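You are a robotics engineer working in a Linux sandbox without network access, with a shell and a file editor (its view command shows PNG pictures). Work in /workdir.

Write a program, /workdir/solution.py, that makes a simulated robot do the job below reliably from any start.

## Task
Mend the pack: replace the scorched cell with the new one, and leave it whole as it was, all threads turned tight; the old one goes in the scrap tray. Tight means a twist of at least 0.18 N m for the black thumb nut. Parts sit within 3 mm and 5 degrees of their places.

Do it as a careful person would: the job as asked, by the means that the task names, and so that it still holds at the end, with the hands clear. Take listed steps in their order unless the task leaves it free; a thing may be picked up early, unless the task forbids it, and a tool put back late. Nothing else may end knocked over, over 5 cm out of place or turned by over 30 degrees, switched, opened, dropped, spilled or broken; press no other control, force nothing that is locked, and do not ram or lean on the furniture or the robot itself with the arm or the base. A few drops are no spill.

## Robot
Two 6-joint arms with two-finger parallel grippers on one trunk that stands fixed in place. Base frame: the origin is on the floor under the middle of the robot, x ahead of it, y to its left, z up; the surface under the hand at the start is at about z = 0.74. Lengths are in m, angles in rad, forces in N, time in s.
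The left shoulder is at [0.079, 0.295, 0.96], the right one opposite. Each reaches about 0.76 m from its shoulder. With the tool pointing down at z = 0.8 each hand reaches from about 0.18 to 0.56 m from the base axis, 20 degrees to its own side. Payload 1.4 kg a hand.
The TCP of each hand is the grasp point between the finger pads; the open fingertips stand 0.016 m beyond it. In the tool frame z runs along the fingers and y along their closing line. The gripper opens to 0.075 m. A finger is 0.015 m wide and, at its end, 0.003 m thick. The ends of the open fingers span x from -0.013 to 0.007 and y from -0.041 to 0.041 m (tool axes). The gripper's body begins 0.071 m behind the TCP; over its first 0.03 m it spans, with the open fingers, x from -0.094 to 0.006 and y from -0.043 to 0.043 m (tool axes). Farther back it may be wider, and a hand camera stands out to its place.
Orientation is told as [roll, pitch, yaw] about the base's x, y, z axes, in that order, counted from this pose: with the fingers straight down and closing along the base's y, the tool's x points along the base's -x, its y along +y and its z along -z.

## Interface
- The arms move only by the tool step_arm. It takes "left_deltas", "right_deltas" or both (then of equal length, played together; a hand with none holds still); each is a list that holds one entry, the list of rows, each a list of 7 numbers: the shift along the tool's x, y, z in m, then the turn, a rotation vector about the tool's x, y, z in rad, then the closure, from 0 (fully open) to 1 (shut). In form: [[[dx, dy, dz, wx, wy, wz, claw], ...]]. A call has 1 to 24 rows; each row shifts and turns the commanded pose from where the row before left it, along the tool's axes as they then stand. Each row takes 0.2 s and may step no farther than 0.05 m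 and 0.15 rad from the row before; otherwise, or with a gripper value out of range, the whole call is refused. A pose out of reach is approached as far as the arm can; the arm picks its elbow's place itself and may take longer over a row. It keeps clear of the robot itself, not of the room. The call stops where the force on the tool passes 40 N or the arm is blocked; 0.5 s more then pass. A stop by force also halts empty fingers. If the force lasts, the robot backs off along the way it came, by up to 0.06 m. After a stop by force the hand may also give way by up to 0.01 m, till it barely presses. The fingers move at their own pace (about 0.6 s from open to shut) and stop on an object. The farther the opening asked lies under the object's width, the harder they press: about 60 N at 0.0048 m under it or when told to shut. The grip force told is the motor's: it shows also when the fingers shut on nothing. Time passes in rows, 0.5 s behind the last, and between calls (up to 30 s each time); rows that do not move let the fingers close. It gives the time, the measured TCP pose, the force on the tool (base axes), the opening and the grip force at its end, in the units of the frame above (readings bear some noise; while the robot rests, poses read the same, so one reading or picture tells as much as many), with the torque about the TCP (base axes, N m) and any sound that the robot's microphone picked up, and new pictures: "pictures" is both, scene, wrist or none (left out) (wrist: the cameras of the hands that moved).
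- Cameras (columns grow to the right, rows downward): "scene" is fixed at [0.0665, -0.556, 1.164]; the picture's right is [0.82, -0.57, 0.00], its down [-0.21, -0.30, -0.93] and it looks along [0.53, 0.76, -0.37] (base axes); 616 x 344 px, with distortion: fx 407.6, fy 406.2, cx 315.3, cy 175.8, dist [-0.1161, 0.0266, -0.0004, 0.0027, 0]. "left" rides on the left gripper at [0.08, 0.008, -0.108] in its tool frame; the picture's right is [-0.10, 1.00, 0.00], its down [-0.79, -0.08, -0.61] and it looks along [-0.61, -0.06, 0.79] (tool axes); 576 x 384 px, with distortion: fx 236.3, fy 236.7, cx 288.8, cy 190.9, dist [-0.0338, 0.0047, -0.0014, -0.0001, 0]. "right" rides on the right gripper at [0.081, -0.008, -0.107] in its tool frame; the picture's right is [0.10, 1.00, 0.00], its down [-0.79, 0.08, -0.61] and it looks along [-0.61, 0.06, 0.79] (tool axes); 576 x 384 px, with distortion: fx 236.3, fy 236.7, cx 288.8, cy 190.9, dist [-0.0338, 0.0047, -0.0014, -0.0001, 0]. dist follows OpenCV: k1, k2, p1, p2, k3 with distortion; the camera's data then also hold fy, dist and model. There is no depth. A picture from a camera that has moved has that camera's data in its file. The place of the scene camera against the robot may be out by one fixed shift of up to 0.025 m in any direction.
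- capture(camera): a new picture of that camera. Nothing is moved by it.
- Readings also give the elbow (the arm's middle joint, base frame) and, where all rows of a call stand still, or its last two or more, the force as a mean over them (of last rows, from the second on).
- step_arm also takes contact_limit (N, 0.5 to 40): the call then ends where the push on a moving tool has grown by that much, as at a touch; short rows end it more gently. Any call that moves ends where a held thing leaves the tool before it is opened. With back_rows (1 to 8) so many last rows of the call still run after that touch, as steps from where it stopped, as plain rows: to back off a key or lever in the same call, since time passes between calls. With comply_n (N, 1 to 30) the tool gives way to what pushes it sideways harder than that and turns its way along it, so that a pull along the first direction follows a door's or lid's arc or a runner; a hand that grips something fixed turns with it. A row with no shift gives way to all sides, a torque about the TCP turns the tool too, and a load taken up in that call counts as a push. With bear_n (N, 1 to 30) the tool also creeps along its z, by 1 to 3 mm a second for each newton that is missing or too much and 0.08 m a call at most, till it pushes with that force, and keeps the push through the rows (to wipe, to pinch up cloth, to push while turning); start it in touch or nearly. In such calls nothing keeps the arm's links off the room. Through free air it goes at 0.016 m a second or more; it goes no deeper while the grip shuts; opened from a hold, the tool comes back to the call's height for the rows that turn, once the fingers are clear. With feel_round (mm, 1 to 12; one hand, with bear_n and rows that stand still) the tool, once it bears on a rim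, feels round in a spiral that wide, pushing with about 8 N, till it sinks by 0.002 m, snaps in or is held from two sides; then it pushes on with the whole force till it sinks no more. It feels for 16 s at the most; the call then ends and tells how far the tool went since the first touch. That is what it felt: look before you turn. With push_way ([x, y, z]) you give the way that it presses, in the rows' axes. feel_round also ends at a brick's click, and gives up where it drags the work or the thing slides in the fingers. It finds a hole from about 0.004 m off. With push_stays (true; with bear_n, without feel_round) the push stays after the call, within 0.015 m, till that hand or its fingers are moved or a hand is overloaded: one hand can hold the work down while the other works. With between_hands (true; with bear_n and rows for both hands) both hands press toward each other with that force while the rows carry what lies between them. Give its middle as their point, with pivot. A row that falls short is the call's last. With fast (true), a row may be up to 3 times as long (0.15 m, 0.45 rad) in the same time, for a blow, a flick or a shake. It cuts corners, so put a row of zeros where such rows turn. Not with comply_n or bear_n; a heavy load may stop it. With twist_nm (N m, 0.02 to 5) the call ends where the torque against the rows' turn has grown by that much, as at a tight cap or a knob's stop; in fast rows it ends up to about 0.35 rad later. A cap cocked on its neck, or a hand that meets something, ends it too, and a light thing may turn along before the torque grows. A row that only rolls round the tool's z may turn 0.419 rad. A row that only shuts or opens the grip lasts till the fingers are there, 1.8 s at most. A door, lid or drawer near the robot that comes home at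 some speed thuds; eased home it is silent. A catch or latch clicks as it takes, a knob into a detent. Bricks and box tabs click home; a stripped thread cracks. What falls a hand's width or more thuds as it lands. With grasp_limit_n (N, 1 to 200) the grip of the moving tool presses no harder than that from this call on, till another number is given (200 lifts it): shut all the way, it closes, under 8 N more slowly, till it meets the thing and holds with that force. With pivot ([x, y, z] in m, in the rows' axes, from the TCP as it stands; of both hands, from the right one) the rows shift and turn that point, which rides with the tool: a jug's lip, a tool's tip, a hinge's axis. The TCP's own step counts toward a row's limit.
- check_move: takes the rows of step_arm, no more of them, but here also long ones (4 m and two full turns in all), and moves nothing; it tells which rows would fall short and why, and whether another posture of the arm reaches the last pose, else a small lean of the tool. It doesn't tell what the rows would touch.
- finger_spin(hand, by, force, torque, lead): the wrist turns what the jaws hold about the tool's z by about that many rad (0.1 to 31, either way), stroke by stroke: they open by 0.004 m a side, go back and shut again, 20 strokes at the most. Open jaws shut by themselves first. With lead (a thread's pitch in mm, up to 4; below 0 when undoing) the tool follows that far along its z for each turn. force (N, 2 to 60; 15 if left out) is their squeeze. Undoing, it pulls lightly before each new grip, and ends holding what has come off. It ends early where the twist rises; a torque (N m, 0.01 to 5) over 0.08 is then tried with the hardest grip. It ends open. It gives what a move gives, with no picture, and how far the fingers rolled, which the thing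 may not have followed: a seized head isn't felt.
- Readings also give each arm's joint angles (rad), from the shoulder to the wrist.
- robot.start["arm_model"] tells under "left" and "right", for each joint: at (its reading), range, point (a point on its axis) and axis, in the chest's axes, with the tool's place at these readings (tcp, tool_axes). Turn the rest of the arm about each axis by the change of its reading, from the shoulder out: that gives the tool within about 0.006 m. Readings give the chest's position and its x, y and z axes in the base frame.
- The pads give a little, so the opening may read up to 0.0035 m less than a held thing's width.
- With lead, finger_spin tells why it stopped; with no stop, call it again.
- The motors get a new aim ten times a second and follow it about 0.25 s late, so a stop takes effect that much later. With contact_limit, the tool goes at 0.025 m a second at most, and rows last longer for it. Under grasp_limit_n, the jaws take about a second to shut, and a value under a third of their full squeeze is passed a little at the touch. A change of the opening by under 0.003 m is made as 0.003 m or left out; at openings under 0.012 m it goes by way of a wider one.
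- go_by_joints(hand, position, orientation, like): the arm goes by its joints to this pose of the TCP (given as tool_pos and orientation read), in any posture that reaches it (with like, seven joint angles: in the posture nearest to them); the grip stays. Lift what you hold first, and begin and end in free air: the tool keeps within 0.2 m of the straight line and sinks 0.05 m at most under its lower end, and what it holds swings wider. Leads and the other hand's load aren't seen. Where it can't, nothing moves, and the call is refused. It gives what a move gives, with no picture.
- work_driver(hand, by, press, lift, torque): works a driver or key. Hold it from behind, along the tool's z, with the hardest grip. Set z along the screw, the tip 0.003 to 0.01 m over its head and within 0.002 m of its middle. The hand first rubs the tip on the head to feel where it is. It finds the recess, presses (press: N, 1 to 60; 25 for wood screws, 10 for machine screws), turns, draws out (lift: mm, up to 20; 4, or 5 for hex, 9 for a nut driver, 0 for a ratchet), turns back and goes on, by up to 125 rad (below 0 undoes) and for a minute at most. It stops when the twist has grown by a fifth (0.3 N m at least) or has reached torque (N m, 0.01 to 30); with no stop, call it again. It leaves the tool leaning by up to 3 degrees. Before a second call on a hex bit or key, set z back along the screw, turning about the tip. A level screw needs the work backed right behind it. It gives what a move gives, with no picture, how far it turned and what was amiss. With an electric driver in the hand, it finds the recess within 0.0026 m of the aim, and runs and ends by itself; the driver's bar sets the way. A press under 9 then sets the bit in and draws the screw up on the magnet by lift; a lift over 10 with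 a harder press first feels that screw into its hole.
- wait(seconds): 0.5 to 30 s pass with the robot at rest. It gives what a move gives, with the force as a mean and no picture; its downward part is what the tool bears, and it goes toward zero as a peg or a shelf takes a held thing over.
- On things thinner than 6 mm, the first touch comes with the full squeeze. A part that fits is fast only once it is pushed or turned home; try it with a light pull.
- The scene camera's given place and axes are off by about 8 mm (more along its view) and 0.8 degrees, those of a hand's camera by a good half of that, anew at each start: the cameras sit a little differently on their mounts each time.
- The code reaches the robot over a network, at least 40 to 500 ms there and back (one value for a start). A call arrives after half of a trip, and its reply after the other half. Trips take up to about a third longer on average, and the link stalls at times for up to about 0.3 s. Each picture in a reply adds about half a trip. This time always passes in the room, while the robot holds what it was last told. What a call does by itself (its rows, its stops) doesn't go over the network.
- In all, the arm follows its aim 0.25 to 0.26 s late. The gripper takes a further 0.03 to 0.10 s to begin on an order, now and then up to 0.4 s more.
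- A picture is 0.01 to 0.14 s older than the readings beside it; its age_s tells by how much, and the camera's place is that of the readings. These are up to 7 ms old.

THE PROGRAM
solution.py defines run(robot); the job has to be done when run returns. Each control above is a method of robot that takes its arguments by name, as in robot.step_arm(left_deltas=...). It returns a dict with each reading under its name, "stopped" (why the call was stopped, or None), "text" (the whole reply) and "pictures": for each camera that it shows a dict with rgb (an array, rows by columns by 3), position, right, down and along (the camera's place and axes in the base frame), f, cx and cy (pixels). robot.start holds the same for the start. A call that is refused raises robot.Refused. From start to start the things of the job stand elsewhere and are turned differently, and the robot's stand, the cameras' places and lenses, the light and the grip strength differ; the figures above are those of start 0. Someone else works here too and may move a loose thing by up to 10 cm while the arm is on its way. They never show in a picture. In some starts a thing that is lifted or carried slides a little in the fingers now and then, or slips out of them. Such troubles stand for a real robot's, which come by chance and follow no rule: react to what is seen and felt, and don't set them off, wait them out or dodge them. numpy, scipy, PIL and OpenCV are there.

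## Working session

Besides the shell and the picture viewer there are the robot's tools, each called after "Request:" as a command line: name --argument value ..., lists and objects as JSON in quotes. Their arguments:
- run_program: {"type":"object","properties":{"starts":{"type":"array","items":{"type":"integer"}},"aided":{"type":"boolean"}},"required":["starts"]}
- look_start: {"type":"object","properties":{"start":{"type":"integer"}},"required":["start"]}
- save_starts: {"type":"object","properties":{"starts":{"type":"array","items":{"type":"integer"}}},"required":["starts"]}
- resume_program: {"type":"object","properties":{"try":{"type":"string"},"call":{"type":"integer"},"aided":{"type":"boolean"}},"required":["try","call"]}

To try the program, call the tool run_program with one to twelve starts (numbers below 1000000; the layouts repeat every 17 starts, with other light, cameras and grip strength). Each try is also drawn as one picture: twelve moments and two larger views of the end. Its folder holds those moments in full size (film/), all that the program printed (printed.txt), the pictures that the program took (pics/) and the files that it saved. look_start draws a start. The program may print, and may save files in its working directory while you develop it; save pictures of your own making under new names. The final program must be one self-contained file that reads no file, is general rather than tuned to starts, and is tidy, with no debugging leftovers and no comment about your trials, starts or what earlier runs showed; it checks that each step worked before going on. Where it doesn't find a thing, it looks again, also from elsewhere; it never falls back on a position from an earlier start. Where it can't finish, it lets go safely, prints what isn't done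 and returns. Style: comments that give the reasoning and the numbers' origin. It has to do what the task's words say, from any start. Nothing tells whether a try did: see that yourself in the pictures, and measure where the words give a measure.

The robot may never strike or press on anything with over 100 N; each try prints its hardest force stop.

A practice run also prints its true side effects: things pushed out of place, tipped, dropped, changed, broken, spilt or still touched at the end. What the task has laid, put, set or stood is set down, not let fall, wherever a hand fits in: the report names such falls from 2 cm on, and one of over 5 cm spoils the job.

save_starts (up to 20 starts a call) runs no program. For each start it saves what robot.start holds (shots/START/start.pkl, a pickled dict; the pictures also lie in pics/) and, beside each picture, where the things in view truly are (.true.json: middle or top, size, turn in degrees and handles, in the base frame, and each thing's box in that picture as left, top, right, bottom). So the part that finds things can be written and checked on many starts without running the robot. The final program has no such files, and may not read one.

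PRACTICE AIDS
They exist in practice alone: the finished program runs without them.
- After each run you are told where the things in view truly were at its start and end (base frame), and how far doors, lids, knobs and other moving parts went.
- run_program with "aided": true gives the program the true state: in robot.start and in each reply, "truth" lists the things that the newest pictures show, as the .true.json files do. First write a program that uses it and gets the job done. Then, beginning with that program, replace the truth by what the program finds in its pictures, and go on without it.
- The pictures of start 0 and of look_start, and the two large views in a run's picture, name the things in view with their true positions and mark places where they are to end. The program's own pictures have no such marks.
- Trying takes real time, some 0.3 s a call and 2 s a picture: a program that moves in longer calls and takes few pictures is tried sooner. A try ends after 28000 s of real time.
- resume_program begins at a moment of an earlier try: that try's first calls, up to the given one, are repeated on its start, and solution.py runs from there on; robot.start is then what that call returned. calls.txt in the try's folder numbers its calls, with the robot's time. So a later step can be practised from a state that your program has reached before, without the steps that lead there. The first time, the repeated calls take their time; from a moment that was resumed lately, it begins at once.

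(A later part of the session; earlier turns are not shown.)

View /workdir/v/a.png

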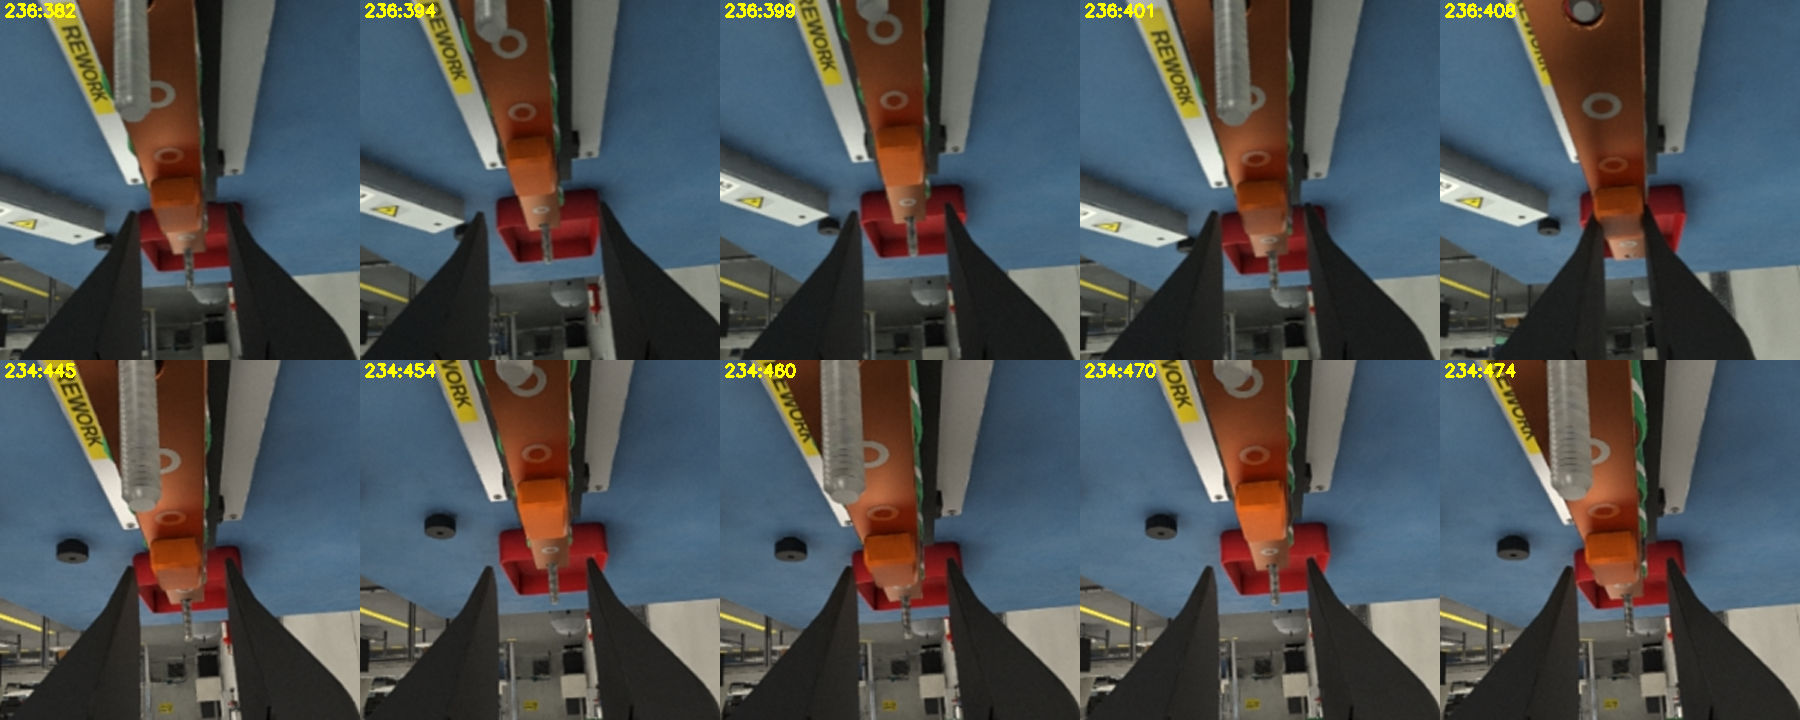

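```bash
cd /workdir; grep -l "missed the contact" runs/0[23]*/note.txt; for f in $(grep -l "missed the contact" runs/0[23]*/note.txt); do echo $f; grep -m1 -B12 "pick: Mishap the fingers missed the contact" $f | grep -v "  fit " | cut -c1-170 | sed 's/  */ /g'; done | tail -60; echo; for f in runs/036*/note.txt runs/029*/note.txt; do awk '/pick\(contact strip/{f=1} f&&/ w (1[0-9]|2[0-9])\./{print FILENAME, $0; f=0}' $f; done | sed 's/  */ /g; s/runs.//; s/.note.txt//' | cut -c1-130 | head -50
```

```text
runs/021_start18/note.txt
runs/029_start212/note.txt
runs/036_start243/note.txt
runs/021_start18/note.txt
 671.6 c297 look#71 left <3.1 2.2 119.4 yaw -90 tilt 25 roll 1> contact strip True [0.7 -0.4 76.9 | 0.2 -0.1 0.1]
 673.0 c298 . l 1 <1.9 0.3 119.2 yaw -90 tilt 25 roll 1> lag [1.3 0.9 2.2] w 36.7 F [ 2. -0.5 1.1] Tz -0.01
 673.9 c299 look#72 left <2.2 0.8 119.2 yaw -90 tilt 25 roll 1> contact strip True [0.7 -0.7 76.8 | 0.1 -0.1 0.1]
 675.0 c300 . l 1 <0.4 -1.2 117.0 yaw -90 tilt 25 roll 0> lag [-0.1 -0.3 0.1] w 36.7 F [1.5 0.4 1.6] Tz 0.0
 676.1 c301 . l 2 <0.3 -1.3 90.1 yaw -90 tilt 25 roll 0> lag [-0.1 -0.6 1.2] w 36.7 F [ 0.1 -0.3 0.8] Tz 0.0
 677.0 c302 look#73 left <0.5 -1.0 90.0 yaw -90 tilt 25 roll 0> contact strip True [0.7 -0.7 77.0 | 0.1 -0.2 0.1]
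 678.3 c303 . l 1 <0.3 -0.4 89.0 yaw -90 tilt 25 roll 0> lag [-0.3 0.3 0.1] w 36.7 F [ 0.8 -0.5 1.5] Tz 0.01
 680.1 c304 . l 1 <0.2 -1.3 86.8 yaw -90 tilt 25 roll 0> lag [-0.3 -0.4 -2.1] w 21.2 F [-0.1 0.4 -0.6] Tz -0.01
 681.1 c305 . l 1 <-0.0 -1.4 86.7 yaw -90 tilt 25 roll 0> lag [-0.5 -0.5 -2.3] w 37.4 F [-1.8 0.9 -0.6] Tz -0.04
 681.1 c305 !! pick: Mishap the fingers missed the contact strip
runs/029_start212/note.txt
 789.8 c340 . l 1 <0.2 -1.7 118.0 yaw -90 tilt 25 roll 0> lag [-0. 0.4 -0.6] w 37.7 F [ 6.2 -1.4 0.9] Tz 0.02
 790.6 c341 look#48 left <1.0 -0.9 117.6 yaw -90 tilt 25 roll 0> contact strip True [0.8 -0.3 76.9 | 0.0 -0.3 0.0]
 791.8 c342 . l 1 <0.6 -0.3 117.8 yaw -90 tilt 25 roll 0> lag [ 0.1 0.1 -0.6] w 37.7 F [ 9.1 -2.3 0.2] Tz 0.03
 792.6 c343 look#49 left <0.4 -0.7 117.5 yaw -90 tilt 25 roll 0> contact strip True [0.8 -0.3 76.9 | 0.1 -0.3 0.0]
 794.0 c344 . l 2 <-0.1 -0.5 92.8 yaw -90 tilt 25 roll 0> lag [-0.3 -0.3 2.3] w 37.7 F [1.9 0.6 1.8] Tz -0.03
 794.8 c345 look#50 left <0.8 -0.8 93.5 yaw -90 tilt 25 roll 0> contact strip True [0.8 -0.6 76.6 | -0.1 -0.4 0.0]
 796.0 c346 . l 1 <0.3 -0.8 89.7 yaw -90 tilt 25 roll 0> lag [-0.1 -0.3 -0.3] w 37.7 F [ 4.6 -0.6 0.1] Tz -0.02
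 797.6 c347 . l 1 <0.7 -0.8 88.7 yaw -90 tilt 25 roll 0> lag [ 0.4 -0.3 -1.2] w 21.5 F [-5.8 1.1 -0.3] Tz -0.02
 798.6 c348 . l 1 <0.7 -0.9 88.9 yaw -90 tilt 25 roll 0> lag [ 0.4 -0.3 -1. ] w 37.4 F [0.1 0.1 0.7] Tz -0.02
 798.6 c348 !! pick: Mishap the fingers missed the contact strip
runs/036_start243/note.txt
 753.7 c302 look#48 left <-0.9 -0.3 118.2 yaw -90 tilt 36 roll 0> contact strip True [0.7 -0.4 77.4 | 0.1 -0.1 -0.0]
 755.0 c303 . l 1 <0.6 -0.0 120.9 yaw -90 tilt 35 roll 0> lag [0.2 0.5 1.8] w 37.2 F [-5.5 0.1 -0.1] Tz 0.02
 755.9 c304 look#49 left <1.0 0.4 120.8 yaw -90 tilt 35 roll 0> contact strip True [0.7 -0.8 77.2 | 0.0 -0.2 0.0]
 757.3 c305 . l 2 <0.6 -0.7 92.9 yaw -90 tilt 35 roll 0> lag [0.3 0.2 2. ] w 37.2 F [2.3 0.9 0.8] Tz 0.0
 758.2 c306 look#50 left <1.1 0.3 92.7 yaw -90 tilt 35 roll 0> contact strip True [0.9 -0.3 77.2 | 0.1 -0.0 0.1]
 759.5 c307 . l 1 <1.0 0.3 91.7 yaw -90 tilt 35 roll 0> lag [0.2 0.8 1. ] w 37.2 F [-0.6 -0.4 1.6] Tz -0.01
 760.3 c308 . l 1 <1.5 -1.0 90.5 yaw -90 tilt 35 roll -0> lag [ 0.8 -0.4 -0.2] w 37.2 F [-5.6 0.8 -0.1] Tz -0.03
 762.4 c309 . l 1 <0.5 -0.2 89.0 yaw -90 tilt 35 roll -0> lag [-0.1 0.5 -1.7] w 21.2 F [ 0.3 -0.2 0.5] Tz 0.01
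 763.5 c310 . l 1 <0.5 -0.2 89.0 yaw -90 tilt 35 roll -0> lag [-0.1 0.6 -1.7] w 37.2 F [ 0.4 0.2 -0.2] Tz -0.03
 763.5 c310 !! pick: Mishap the fingers missed the contact strip

036_start217 1029.2 c371 . l 1 <-0.1 -0.4 90.3 yaw -90 tilt 40 roll -0> lag [-1.1 -0.1 -0.2] w 17.5 F [0. 1.1 0.1] Tz 0.01
036_start217 1476.1 c605 . l 1 <-96.4 -11.6 13.1 yaw -90 tilt 40 roll 1> lag [ 1.3 0.1 -0.4] w 17.5 F [ 3.1 -1.4 1.2] Tz 0.02
036_start221 781.6 c320 . l 1 <0.2 -1.3 89.0 yaw -90 tilt 35 roll 0> lag [-0. -1. -1.6] w 17.5 F [ 5.4 -0.7 2.9] Tz 0.07
036_start221 977.0 c469 . l 1 <-110.8 -11.8 11.8 yaw -90 tilt 35 roll 0> lag [ 0.2 0.5 -1.6] w 17.6 F [ 2. -0.5 2.6] Tz 0.01
036_start222 729.1 c318 . l 1 <-1.2 -2.2 89.0 yaw -90 tilt 25 roll 0> lag [-1.2 -1.1 -1.4] w 17.7 F [0.9 0.3 0. ] Tz 0.0
036_start222 893.2 c442 . l 1 <-93.9 -2.5 12.6 yaw -90 tilt 11 roll 0> lag [-0.5 -0.7 0.1] w 17.7 F [0.4 0.6 0. ] Tz -0.01
036_start223 809.7 c336 . l 1 <0.3 -1.1 88.6 yaw -90 tilt 30 roll 0> lag [-0.3 -0.2 -1.6] w 17.5 F [ 2.3 -0.4 2.8] Tz -0.03
036_start223 1019.6 c482 . l 1 <-98.4 -0.7 13.3 yaw -90 tilt 30 roll 1> lag [ 1.4 -0.6 0.1] w 17.5 F [-0.8 -0.6 0.1] Tz -0.01
036_start224 890.3 c338 . l 1 <-0.2 -2.0 89.7 yaw -91 tilt 30 roll 0> lag [-0.2 -0.9 -0.6] w 17.5 F [ 0.7 0.1 -0.4] Tz -0.01
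036_start224 1124.6 c484 . l 1 <-100.3 -1.7 13.7 yaw -91 tilt 30 roll 0> lag [-0.3 -0.6 -0.1] w 17.5 F [-0.1 0. 0. ] Tz -0.01
036_start227 702.3 c300 . l 1 <0.3 -2.1 89.2 yaw -90 tilt 25 roll 0> lag [-0.3 -0.8 -0.9] w 17.6 F [ 2.8 -0.5 2.3] Tz -0.02
036_start227 842.0 c410 . l 1 <-100.7 0.4 13.9 yaw -91 tilt 25 roll -0> lag [ 0. -0.6 0.4] w 17.4 F [ 2.9 -0.8 3.6] Tz 0.06
036_start229 893.6 c370 . l 1 <0.4 -1.3 89.7 yaw -90 tilt 30 roll 0> lag [ 0.1 -0.3 -0.8] w 17.4 F [ 3.2 -1.4 1.8] Tz 0.03
036_start229 1104.6 c512 . l 1 <-101.2 0.8 12.7 yaw -90 tilt 30 roll -0> lag [-0.1 -0. -0.8] w 17.4 F [-1.7 0.7 -0.5] Tz -0.01
036_start243 762.4 c309 . l 1 <0.5 -0.2 89.0 yaw -90 tilt 35 roll -0> lag [-0.1 0.5 -1.7] w 21.2 F [ 0.3 -0.2 0.5] Tz 0.01
036_start243 784.5 c321 . l 1 <0.7 0.2 90.2 yaw -90 tilt 35 roll 0> lag [-0.2 0.3 -0.7] w 17.2 F [1. 0.2 1.2] Tz 0.02
036_start243 1083.2 c521 . l 1 <-109.3 -10.0 13.8 yaw -90 tilt 35 roll 0> lag [ 0.3 0.2 -0. ] w 17.2 F [-4. 0. 0.5] Tz 0.03
036_start254 631.2 c255 . l 1 <0.8 -0.4 91.5 yaw -90 tilt 25 roll 0> lag [0.2 0.4 0.8] w 17.4 F [-1.4 -0.8 1.8] Tz 0.07
036_start254 836.2 c399 . l 1 <-99.2 -0.3 13.6 yaw -90 tilt 25 roll 0> lag [0.6 0.4 0.4] w 17.5 F [3.2 1.3 0.7] Tz -0.03
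036_start262 747.1 c307 . l 1 <0.1 -1.4 90.5 yaw -90 tilt 25 roll 0> lag [ 0.5 -1. -0.1] w 17.6 F [-0.6 0.3 0.3] Tz 0.0
036_start262 954.4 c459 . l 1 <-148.4 -111.4 13.7 yaw -60 tilt 25 roll 0> lag [ 0. 0.9 -0.2] w 17.6 F [ 1.5 -1. -0.7] Tz -0.01
029_start206 828.0 c366 . l 1 <0.2 -0.6 90.3 yaw -90 tilt 30 roll 0> lag [-0.1 0.3 -0.1] w 17.3 F [-2.4 -0.1 -0.1] Tz -0.01
029_start206 1028.1 c515 . l 1 <-99.4 -0.3 15.2 yaw -90 tilt 30 roll -0> lag [ 0.5 -0.8 1.4] w 17.3 F [-0.1 -0.2 0.2] Tz 0.03
029_start207 835.8 c337 . l 1 <-0.4 0.6 90.2 yaw -90 tilt 30 roll 0> lag [-1.2 0.2 -0.6] w 17.6 F [-3.8 -0.1 -0.6] Tz 0.01
029_start207 1068.9 c486 . l 1 <-101.1 -1.1 14.1 yaw -91 tilt 30 roll -0> lag [-0.3 -0.2 0.8] w 17.4 F [-2.2 0.2 -0.1] Tz 0.02
029_start212 797.6 c347 . l 1 <0.7 -0.8 88.7 yaw -90 tilt 25 roll 0> lag [ 0.4 -0.3 -1.2] w 21.5 F [-5.8 1.1 -0.3] Tz -0.02
029_start212 816.8 c358 . l 1 <0.5 -1.8 88.9 yaw -90 tilt 25 roll 0> lag [ 0.4 -0.8 -1. ] w 17.7 F [-5.7 2.3 -0.3] Tz -0.01
029_start212 1015.7 c496 . l 1 <-100.7 -1.5 13.7 yaw -90 tilt 25 roll 0> lag [ 1. -1. 0.6] w 17.4 F [ 0.7 -0.1 -0.4] Tz -0.02
029_start213 830.1 c343 . l 1 <0.7 0.3 89.7 yaw -90 tilt 30 roll 0> lag [ 0.3 0.5 -0.8] w 17.7 F [-2.1 0.8 1. ] Tz 0.02
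029_start213 1053.3 c486 . l 1 <-100.4 -0.1 13.2 yaw -90 tilt 30 roll 0> lag [-0. -0.3 0.1] w 17.3 F [-0.6 -0.2 -0.1] Tz -0.02
029_start214 807.7 c349 . l 1 <1.1 0.2 90.6 yaw -90 tilt 34 roll -0> lag [ 0.4 0.8 -0.2] w 17.2 F [-0.6 0. 0.5] Tz -0.01
029_start214 837.3 c365 . l 1 <0.7 0.0 90.3 yaw -90 tilt 35 roll 0> lag [-0. -0.3 -0.6] w 17.2 F [ 2.8 -1. 1.3] Tz 0.02
029_start214 1100.6 c548 . l 1 <-111.2 -12.3 13.5 yaw -91 tilt 35 roll 0> lag [-0.3 -0.2 -0. ] w 17.2 F [-0.5 -0.2 0.7] Tz 0.01
029_start216 703.2 c286 . l 1 <1.0 -0.5 89.9 yaw -90 tilt 25 roll 0> lag [ 0.4 0. -0.5] w 17.7 F [1.7 0.1 1.7] Tz 0.02
029_start216 854.0 c401 . l 1 <-100.3 0.0 13.5 yaw -90 tilt 25 roll 0> lag [ 0.1 -0.6 0.1] w 17.5 F [ 0. -0.7 0. ] Tz 0.0
029_start217 979.5 c362 . l 1 <0.6 -1.4 90.9 yaw -90 tilt 40 roll 0> lag [ 0.3 -0.7 0.1] w 17.5 F [-1.4 -0.1 -0.8] Tz 0.06
029_start217 1576.0 c669 . l 1 <-99.8 -1.2 12.0 yaw -90 tilt 25 roll 0> lag [ 0.1 -0.9 -1.4] w 17.5 F [0.4 0.7 1.3] Tz 0.05
029_start217 1626.5 c696 . l 1 <-170.6 239.2 13.3 yaw -90 tilt 25 roll 0> lag [ 0.4 0.5 -0.3] w 17.5 F [-0.2 -1.2 2. ] Tz 0.01
029_start217 1673.0 c724 . l 1 <-161.2 -241.0 12.3 yaw -90 tilt 40 roll 0> lag [-1.2 -0.4 -0.9] w 17.5 F [0. 1.3 1.2] Tz 0.01
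029_start218 643.1 c279 . l 1 <0.7 -0.1 89.3 yaw -90 tilt 25 roll 0> lag [-0.1 0.4 -1.1] w 17.5 F [-1.1 0.1 0.1] Tz 0.04
029_start218 787.6 c395 . l 1 <-158.9 -51.2 14.4 yaw -60 tilt 25 roll 0> lag [ 0.6 -0.3 0.9] w 17.5 F [ 0. -0.1 -0.7] Tz 0.02
029_start219 864.5 c364 . l 1 <0.5 -1.7 91.7 yaw -90 tilt 35 roll 0> lag [ 0.7 -1.4 1.1] w 17.4 F [ 6. -1.2 3.3] Tz 0.03
029_start219 1078.1 c511 . l 1 <-147.8 8.2 13.4 yaw -60 tilt 35 roll 0> lag [-0.3 0.1 -0.2] w 17.4 F [ 0.5 -0.3 -0.7] Tz 0.05
029_start226 745.2 c311 . l 1 <0.5 0.5 91.0 yaw -90 tilt 35 roll 0> lag [-0.4 0.2 0.3] w 17.3 F [-7.9 -0.6 0.5] Tz 0.02
029_start226 1090.5 c533 . l 1 <-100.2 -1.2 13.1 yaw -90 tilt 35 roll 0> lag [ 0.3 -0.9 -0.2] w 17.3 F [ 0.7 -0.5 0.1] Tz 0.02
029_start228 699.3 c284 . l 1 <-0.9 -0.5 90.8 yaw -90 tilt 20 roll -0> lag [-0.3 -0.9 0.5] w 17.7 F [-1.7 0.5 -0.9] Tz 0.0
029_start228 912.8 c425 . l 1 <-139.7 -91.0 13.0 yaw -60 tilt 25 roll 0> lag [ 0.2 0.1 -1. ] w 17.7 F [ 0.2 0.2 -0.6] Tz -0.01
```

```bash
cd /workdir && ls && cat mk.sh && wc -l src/*.py solution.py && grep -n "STRIP" src/b_model.py
```

```text
ba.py
cams.pkl
crops.py
dev.py
e1.py
e2.py
ed.py
fake.py
final.py
final_037.py
fk
kin0.py
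l0.pkl
l1.pkl
leaflets.pkl
lg.sh
lst.py
m.py
mk.sh
mont.py
o0
o1
o2
offs.py
only_survey.py
packs.pkl
pics
poses.py
reg.py
reg0.txt
runs
see.py
shots
snap.py
solution.py
src
src_027
src_029
src_037
src_old
st22.pkl
stage1.py
start0
t1.py
t10.py
t11.py
t12.py
t13.py
t14.py
t15.py
t16.py
t17.py
t18.py
t19.py
t2.py
t20.py
t21.py
t22.py
t23.py
t24.py
t25.py
t26.py
t27.py
t28.py
t29.py
t3.py
t30.py
t31.py
t32.py
t33.py
t34.py
t35.py
t36.py
t37.py
t38.py
t39.py
t4.py
t40.py
t41.py
t5.py
t6.py
t7.py
t8.py
t9.py
tidy1.py
tp.py
trace.py
tru.py
v
vlib.py
xjob.py
xlib.py
cat src/[a-g]_*.py > final.py
if [ "$1" = final ]; then cp final.py solution.py; else cat final.py trace.py > solution.py; fi
python3 -c "import solution"
   102 src/a_head.py
   201 src/b_model.py
   378 src/c_edges.py
   251 src/d_arm.py
   366 src/e_bench.py
   327 src/f_hands.py
   289 src/g_job.py
  1914 solution.py
  3828 total
11:CELL_SEAT, STRIP_SEAT, COVER_SEAT, NUT_SEAT = 12 * MM, 77 * MM, 71 * MM, 96 * MM  # heights of their undersides
182:STRIP = Part([box((-10.9, 10.9), (-95.2, 95.2), (0, 1.4), COPPER),
189:STRIP_BY_ENDS = Part(STRIP.solids, grips=(13.5,), width=32, force=20, entry=27.5, draw=32, yaws=(0, 180))
```

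```bash
cd /workdir && cat src/a_head.py src/b_model.py
```

```text
"""Mends the five-cell pack: nuts, cover and contact strip off, the scorched cell into the scrap tray,
the new cell in, and everything back on with the nuts turned tight.

The motors' readings are off by several degrees, while the parts have a millimetre of play. So every move is
steered by the hand cameras: models of the parts are laid on the edges in their pictures, which tells where
the things are, how a part sits in the fingers, and how each arm's readings err.
"""
from collections import namedtuple

import cv2
import numpy as np
from numpy.linalg import inv, norm
from scipy.linalg import block_diag
from scipy.ndimage import gaussian_filter1d, maximum_filter
from scipy.spatial import ConvexHull
from scipy.spatial.transform import Rotation

MM = 1e-3
DEG = np.pi / 180
TURN = 2 * np.pi


class Mishap(Exception):
    """Something went otherwise than planned, and the step has to be taken up anew."""


class Unfinished(Exception):
    """A step that could not be made to work."""


# ---------------------------------------------------------------- poses
# A pose is a 4 x 4 matrix. These functions also take whole arrays of them.

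X, Y, Z = np.eye(3)


def pose(position=(0, 0, 0), rotvec=(0, 0, 0)):
    position, rotvec = np.broadcast_arrays(np.asarray(position, float), np.asarray(rotvec, float))
    out = np.zeros(position.shape[:-1] + (4, 4))
    out[..., :3, :3] = Rotation.from_rotvec(rotvec.reshape(-1, 3).copy()).as_matrix().reshape(position.shape + (3,))
    out[..., :3, 3], out[..., 3, 3] = position, 1
    return out


def up(height):
    return pose(np.multiply.outer(height, Z))


def turn(angle, axis=Z, centre=(0, 0, 0)):
    return pose(centre) @ pose(rotvec=np.multiply.outer(angle, axis)) @ pose(np.negative(centre))


def apply(frame, points):
    points = np.asarray(points, float)
    shift = frame[..., None, :3, 3] if points.ndim > 1 else frame[..., :3, 3]
    return points @ np.swapaxes(frame[..., :3, :3], -1, -2) + shift


def log(frame):
    """Shift and rotation vector of a pose: the inverse of exp()."""
    shift = frame[..., :3, 3]
    rotvec = Rotation.from_matrix(frame[..., :3, :3].reshape(-1, 3, 3)).as_rotvec()
    return np.concatenate([shift, rotvec.reshape(shift.shape)], axis=-1)


def exp(twist):
    return pose(twist[..., :3], twist[..., 3:])


def adjoint(frame):
    """Carries a small motion told in a frame's own axes to the axes around it."""
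    out = np.zeros(frame.shape[:-2] + (6, 6))
    out[..., :3, :3] = out[..., 3:, 3:] = frame[..., :3, :3]
    out[..., :3, 3:] = np.cross(frame[..., :3, 3:], frame[..., :3, :3], axis=-2)
    return out


def unit(vector):
    return np.asarray(vector, float) / np.maximum(norm(vector, axis=-1, keepdims=True), 1e-12)


def in_batches(work, poses, size=500):
    """Applies a function to an array of poses piece by piece, which keeps the memory that it needs small."""
    flat = poses.reshape(-1, 4, 4)
    results = [work(some) for some in np.array_split(flat, len(flat) // size + 1)]
    return np.concatenate(results).reshape(poses.shape[:-2])


def spread(shift, angle):
    """Covariance of a pose from its standard deviations in mm and degrees (one number, or one for each axis)."""
    return np.diag(np.r_[np.ones(3) * shift * MM, np.ones(3) * angle * DEG] ** 2)


DOWN = np.diag([-1.0, 1.0, -1.0, 1.0])  # the tool with its fingers straight down and its camera toward -x
GRIP = np.array([1, 0, 10]) * MM  # parts are taken near the fingertips, which end 8 mm below this point of the tool


def tool_pose(point, yaw, tilt):
    """The tool with its grip at `point` and its jaws level, the wrist leaning toward the camera by `tilt`."""
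    return pose(point) @ turn(yaw) @ turn(np.negative(tilt), Y) @ DOWN @ pose(-GRIP)


# ---------------------------------------------------------------- shapes
# Sizes are in mm, measured in pictures of the parts; colours are as they look beside the bench's mat.
# The bench frame has its origin on the mat under the pack's middle, y along the pack to the robot's left,
# x away from the pack's labelled front, and z up.

BLUE, BLACK, STEEL, GREY, WHITE = (75, 112, 148), (45, 47, 47), (150, 148, 146), (195, 195, 192), (215, 210, 200)
YELLOW, GREEN, RED, BROWN = (215, 190, 30), (42, 118, 78), (135, 32, 33), (50, 33, 22)
BRASS, COPPER, ORANGE, TIN = (130, 100, 45), (135, 82, 50), (165, 85, 44), (145, 140, 132)
UNKNOWN = (-1, -1, -1)
STUDS, SOCKETS = (87, -87), (-60, -30, 0, 30, 60)  # along y
CELL_SEAT, STRIP_SEAT, COVER_SEAT, NUT_SEAT = 12 * MM, 77 * MM, 71 * MM, 96 * MM  # heights of their undersides
OPEN = 75 * MM


class Solid:
    """A convex solid, from its corners in mm. Only a traced one is looked for; the others just hide things."""

    def __init__(self, corners, colour, traced=True):
        hull = ConvexHull(np.array(corners, float))
        planes, face = np.unique(hull.equations.round(6), axis=0, return_inverse=True)
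        pairs = [(a, k, b) for a, row in enumerate(hull.neighbors) for k, b in enumerate(row) if face[a] < face[b]]
        self.corners = hull.points[hull.vertices] * MM
        self.planes = planes * [1, 1, 1, MM]
        self.edges = np.array([hull.points[np.delete(hull.simplices[a], k)] for a, k, _ in pairs]) * MM
        self.sides = np.array([(face[a], face[b]) for a, _, b in pairs])
        self.triangles, self.normals = hull.points[hull.simplices] * MM, hull.equations[:, :3]
        self.colour, self.traced = colour, traced

    def moved(self, frame):
        return Solid(apply(frame, self.corners) / MM, self.colour, self.traced)

    def entry(self, starts, ways):
        """How far along each ray it is met: 0 from inside, and infinity where the ray misses."""
        height, slope = starts @ self.planes[:, :3].T + self.planes[:, 3], ways @ self.planes[:, :3].T
        reach = -height / np.where(slope == 0, 1e-12, slope)
        enter = np.where(slope < 0, reach, 0).max(-1, initial=0)
        return np.where(enter < np.where(slope >= 0, reach, np.inf).min(-1), enter, np.inf)

    def surface(self, spacing):
        """Rows of point, normal and colour, all over the solid."""
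        rows = []
        for corners, normal in zip(self.triangles, self.normals):
            count = int(norm(corners - np.roll(corners, 1, axis=0), axis=1).max() / spacing) + 1
            a, b = np.tril_indices(count + 1)
            points = np.c_[count - a, b, a - b] @ corners / count
            rows.append(np.c_[points, np.tile(np.r_[normal, self.colour], (len(points), 1))])
        return np.vstack(rows)


def box(xs, ys, zs, colour, traced=True):
    return Solid([(x, y, z) for x in xs for y in ys for z in zs], colour, traced)


def circle(radius, count=32):
    return radius * np.array([(np.cos(a), np.sin(a)) for a in np.arange(count) * TURN / count])


def prism(outline, zs, colour, traced=True):
    return Solid([(x, y, z) for x, y in outline for z in zs], colour, traced)


def rod(radius, zs, colour, y=0, traced=True):
    return prism(circle(radius) + (0, y), zs, colour, traced)


def walls(outer, inner, zs, colour):
    """A ring of walls between two outlines."""
    return [prism([outer[k - 1], outer[k], inner[k - 1], inner[k]], zs, colour) for k in range(len(outer))]


def octagon(x, y, corner):
    half = [(x, y - corner), (x - corner, y), (corner - x, y), (-x, y - corner)]
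    return half + [(-a, -b) for a, b in half]


def thin_out(points, spacing):
    """Indices of the first of these points in each cube of this size."""
    return np.unique(np.floor(points / spacing), axis=0, return_index=True)[1]


def cloud(solids, spacing):
    """The solids' corners, and points on their faces about this far apart."""
    faces = np.vstack([solid.surface(spacing)[:, :3] for solid in solids])
    return np.vstack([solid.corners for solid in solids] + [faces[thin_out(faces, spacing)]])


class Shape:
    """A rigid body made of solids.

    rests: the angles from upright, in degrees, at which it stays put. A round one is the same all round its z.
    """

    def __init__(self, solids, rests=(0,), is_round=False):
        self.solids, self.is_round, self.leans = solids, is_round, np.array(rests) * DEG
        self.points = cloud(solids, 2.5 * MM)
        corners = np.vstack([solid.corners for solid in solids])
        corners = corners[ConvexHull(corners).vertices]
        self.corners = corners[thin_out(corners, 7 * MM)]
        low, high = self.points.min(0), self.points.max(0)
        self.middle, self.size = (low + high) / 2, (high - low).max()
        self.rests = [self.laid(turn(lean, X) @ pose(-self.middle), 0) for lean in self.leans]
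        # Marks are points of the surface that look out into the open. By their colours the body is known in a picture.
        marks = np.vstack([solid.surface(self.size / 50) for solid in solids])
        marks = marks[np.random.default_rng(0).permutation(len(marks))]
        for solid in solids:
            starts, ways = marks[:, :3] + 0.05 * MM * marks[:, 3:6], marks[:, 3:6]
            marks = marks[solid.entry(starts, ways) == np.inf]
        self.marks = marks[np.sort(thin_out(marks[:, :3], self.size / 40))]
        self.colours = np.unique(self.marks[:, 6:], axis=0)
        self.spins = turn(np.arange(0, 360 if is_round else 1, 15) * DEG)
        # Its outline hardly tells these apart.
        self.flips = turn(np.array([0, np.pi] if is_round else [0]), X, self.middle)

    def laid(self, place, floor):
        """The nearest pose in which it is at rest on a floor of this height."""
        lean = np.arccos(np.clip(place[2, 2], -1, 1))
        rest = self.leans[np.abs(self.leans - lean).argmin()]
        place = turn(rest - lean, unit(np.cross(Z, place[:3, 2])), apply(place, self.middle)) @ place
        return up(floor - apply(place, self.points)[:, 2].min()) @ place


class Part(Shape):
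    """A shape that is handled, by a hand that is turned on it by one of `yaws`: at 90 the jaws close along its x.

    grips: the heights at which they take it, the usual one first; width: how wide it is there.
    force: their squeeze in N, as gentle as the part's handling allows.
    entry: how far over its seat it first meets the pack; draw: how far it has to be raised to be clear of it.
    halts: the angles from upright at which it may be let go on the mat, to settle in the nearest rest.
    slant: how far the hand may lean from the vertical before the fingers hide it from the camera.
    """

    def __init__(self, solids, grips, width, force, entry, draw, yaws=(-90, 90), halts=(0,), slant=47, is_round=False):
        super().__init__(solids, (0, 90, 180) if is_round else (0,), is_round)
        self.grip, self.width, self.force = grips[0] * MM, width * MM, force
        self.entry, self.draw, self.slant = entry * MM, draw * MM, slant * DEG
        leaning = turn(np.array(halts) * DEG, X) @ pose(-self.middle)
        self.halts = up(-apply(leaning, self.points)[..., 2].min(1)) @ leaning
        self.sparse = cloud(solids, 12 * MM)
        self.keys = np.outer([0] if is_round else STUDS, Y) * MM  # the points that have to meet socket or studs
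        # A short part fits between the fingers any way up. Over a long one, camera or palm would touch it.
        yaws, tilts = ([90], np.arange(-180, 180, 5)) if is_round else (yaws, np.arange(10, 41, 5))
        self.grasps = np.vstack([tool_pose(grip * MM * Z, yaw * DEG, tilts * DEG) for grip in grips for yaw in yaws])
        self.unusual = np.abs(apply(self.grasps, GRIP)[:, 2] - self.grip) > 1 * MM


def finger(side, colour, margin=0.0):
    """One finger in the tool frame with the jaws shut, from its sections: z, far edge, outer and inner face."""
    sections = ((16, -5.3, 2.8, -0.2), (-11, -29, 7.6, 0.5), (-30, -51, 15.5, 3),
                (-49, -84, 23.2, 1), (-62, -92, 23.2, 1))
    return [Solid([(x, side * y, z + margin) for z, far, outer, inner in pair
                   for x, y in ((7 + margin, inner - margin), (7 + margin, outer + margin),
                                (far, inner - margin), (far, inner + 2 + margin))], colour)
            for pair in zip(sections, sections[1:])]


def cell(sleeve, band, ring):
    """A cell, plus end up. Its sleeve is in two pieces so that the rim of its socket is traced too."""
    solids = [rod(13, (0, 29.2), sleeve), rod(13, (29.2, 63.3), sleeve), band,
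              rod(11, (63.3, 64), ring), rod(5.4, (64, 65), STEEL)]
    return Part(solids, grips=(50, 30), width=26, force=30, entry=29.2, draw=68, halts=(0, 90), slant=63, is_round=True)


FINGERS = {side: finger(side, (52, 52, 52)) for side in (-1, 1)}
FINGER_MASKS = {side: finger(side, UNKNOWN, 0.8) for side in (-1, 1)}
PALM = [box((-94, 12), (-62, 62), (-100, -61), UNKNOWN)]
CAMERA_AND_WRIST = [box((66, 94), (-22, 22), (-122, -94), UNKNOWN), box((0, 66), (-12, 12), (-128, -105), UNKNOWN),
                    box((-90, 3), (-45, 45), (-200, -100), UNKNOWN)]
FINGER_POINTS = {side: cloud(FINGERS[side], 9 * MM) for side in (-1, 1)}
BODY_POINTS = cloud(PALM + CAMERA_AND_WRIST, 18 * MM)
HAND_CORNERS = np.vstack([solid.corners for solid in PALM + CAMERA_AND_WRIST]
                         + [GRIP + (0, y * MM, 0) for y in (-41, 41)])

MAT = [box((-2000, 2000), (-2000, 2000), (-10, 0), BLUE, False)]
FIXTURE = Shape([box((-47, 47), (-127.2, 127.2), (0, 7.6), STEEL), box((-45.2, -34), (-35, 35), (7.6, 8.3), YELLOW)]
                + [box((a * x0, a * x1), (b * y0, b * 106), (7.6, 19), BLACK)
                   for x0, x1, y0 in ((22.5, 30, 85), (9, 22.5, 98.5)) for a in (-1, 1) for b in (-1, 1)])
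BASE = Shape([box((-22, 22), (-98, 98), (7.6, 41.2), BLACK), box((-22.1, -22), (20, 70), (29.2, 38.8), GREY),
              box((-22.1, -22), (-63.3, -27), (29.8, 38.4), (150, 50, 55), False)]
             + [rod(6, (41.2, 77), BLACK, y) for y in STUDS] + [rod(3, (77, 104), (118, 120, 116), y) for y in STUDS])
GOOD_CELL = cell(GREEN, rod(13.1, (55.8, 58.6), (160, 180, 170), traced=False), (172, 52, 46))
SCORCHED_CELL = cell(BROWN, rod(13.1, (43, 56), (28, 22, 20), traced=False), (42, 38, 35))
STRIP = Part([box((-10.9, 10.9), (-95.2, 95.2), (0, 1.4), COPPER),
              Solid([(a * x, b * y, z) for a in (-1, 1) for b in (-1, 1)
                     for x, y, z in ((8.2, 15.8, 1.4), (8.2, 15.8, 12.3), (6.3, 13.8, 14.3))], ORANGE)]
             + [rod(radius, (1.4, top), colour, y) for y in (-60, -30, 30, 60)
                for radius, top, colour in ((5, 1.5, TIN), (3, 1.6, COPPER))],
             grips=(13.5,), width=17, force=20, entry=27.5, draw=32)
# Close beside the pack there is no room for the palm over it; its handle is then taken by the ends.
STRIP_BY_ENDS = Part(STRIP.solids, grips=(13.5,), width=32, force=20, entry=27.5, draw=32, yaws=(0, 180))
COVER = Part([box((-23.9, 23.9), (-102, 102), (0, 25), GREY),
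              prism(((-12.3, -45.2), (-12.3, -19.2), (12.6, -32.2)), (25, 25.1), BLACK, False),
              prism(((-10, -42), (-10, -22.4), (8.8, -32.2)), (25, 25.2), YELLOW)],
             grips=(13,), width=48, force=25, entry=27.5, draw=37)
NUT = Part([rod(8, (0, 5.2), BRASS, traced=False), rod(14.1, (5.2, 15.9), BLACK), rod(3.2, (15.9, 15.95), (5, 5, 5))],
           grips=(13.5, 4.5), width=28, force=40, entry=2.5, draw=10, halts=(0, 20, 105), is_round=True)
TRAY = Shape([prism(octagon(54.5, 74.5, 5), (0, 4), RED), box((-54.6, -54.5), (-46, 46), (8, 28), STEEL, False)]
             + walls(octagon(54.5, 74.5, 5), octagon(52, 72, 4), (4, 35), RED))
HOLDER = Shape([box((-34, 34), (-34, 34), (0, 6), (72, 80, 82))]
               + walls(circle(17, 12), circle(14, 12), (6, 24), BLACK))
LEAFLET = Shape([Solid([(x + back, y, z) for x, z in ((0, 0), (152, 264)) for y in (-213, 213) for back in (0, 3)],
                       WHITE)])
```

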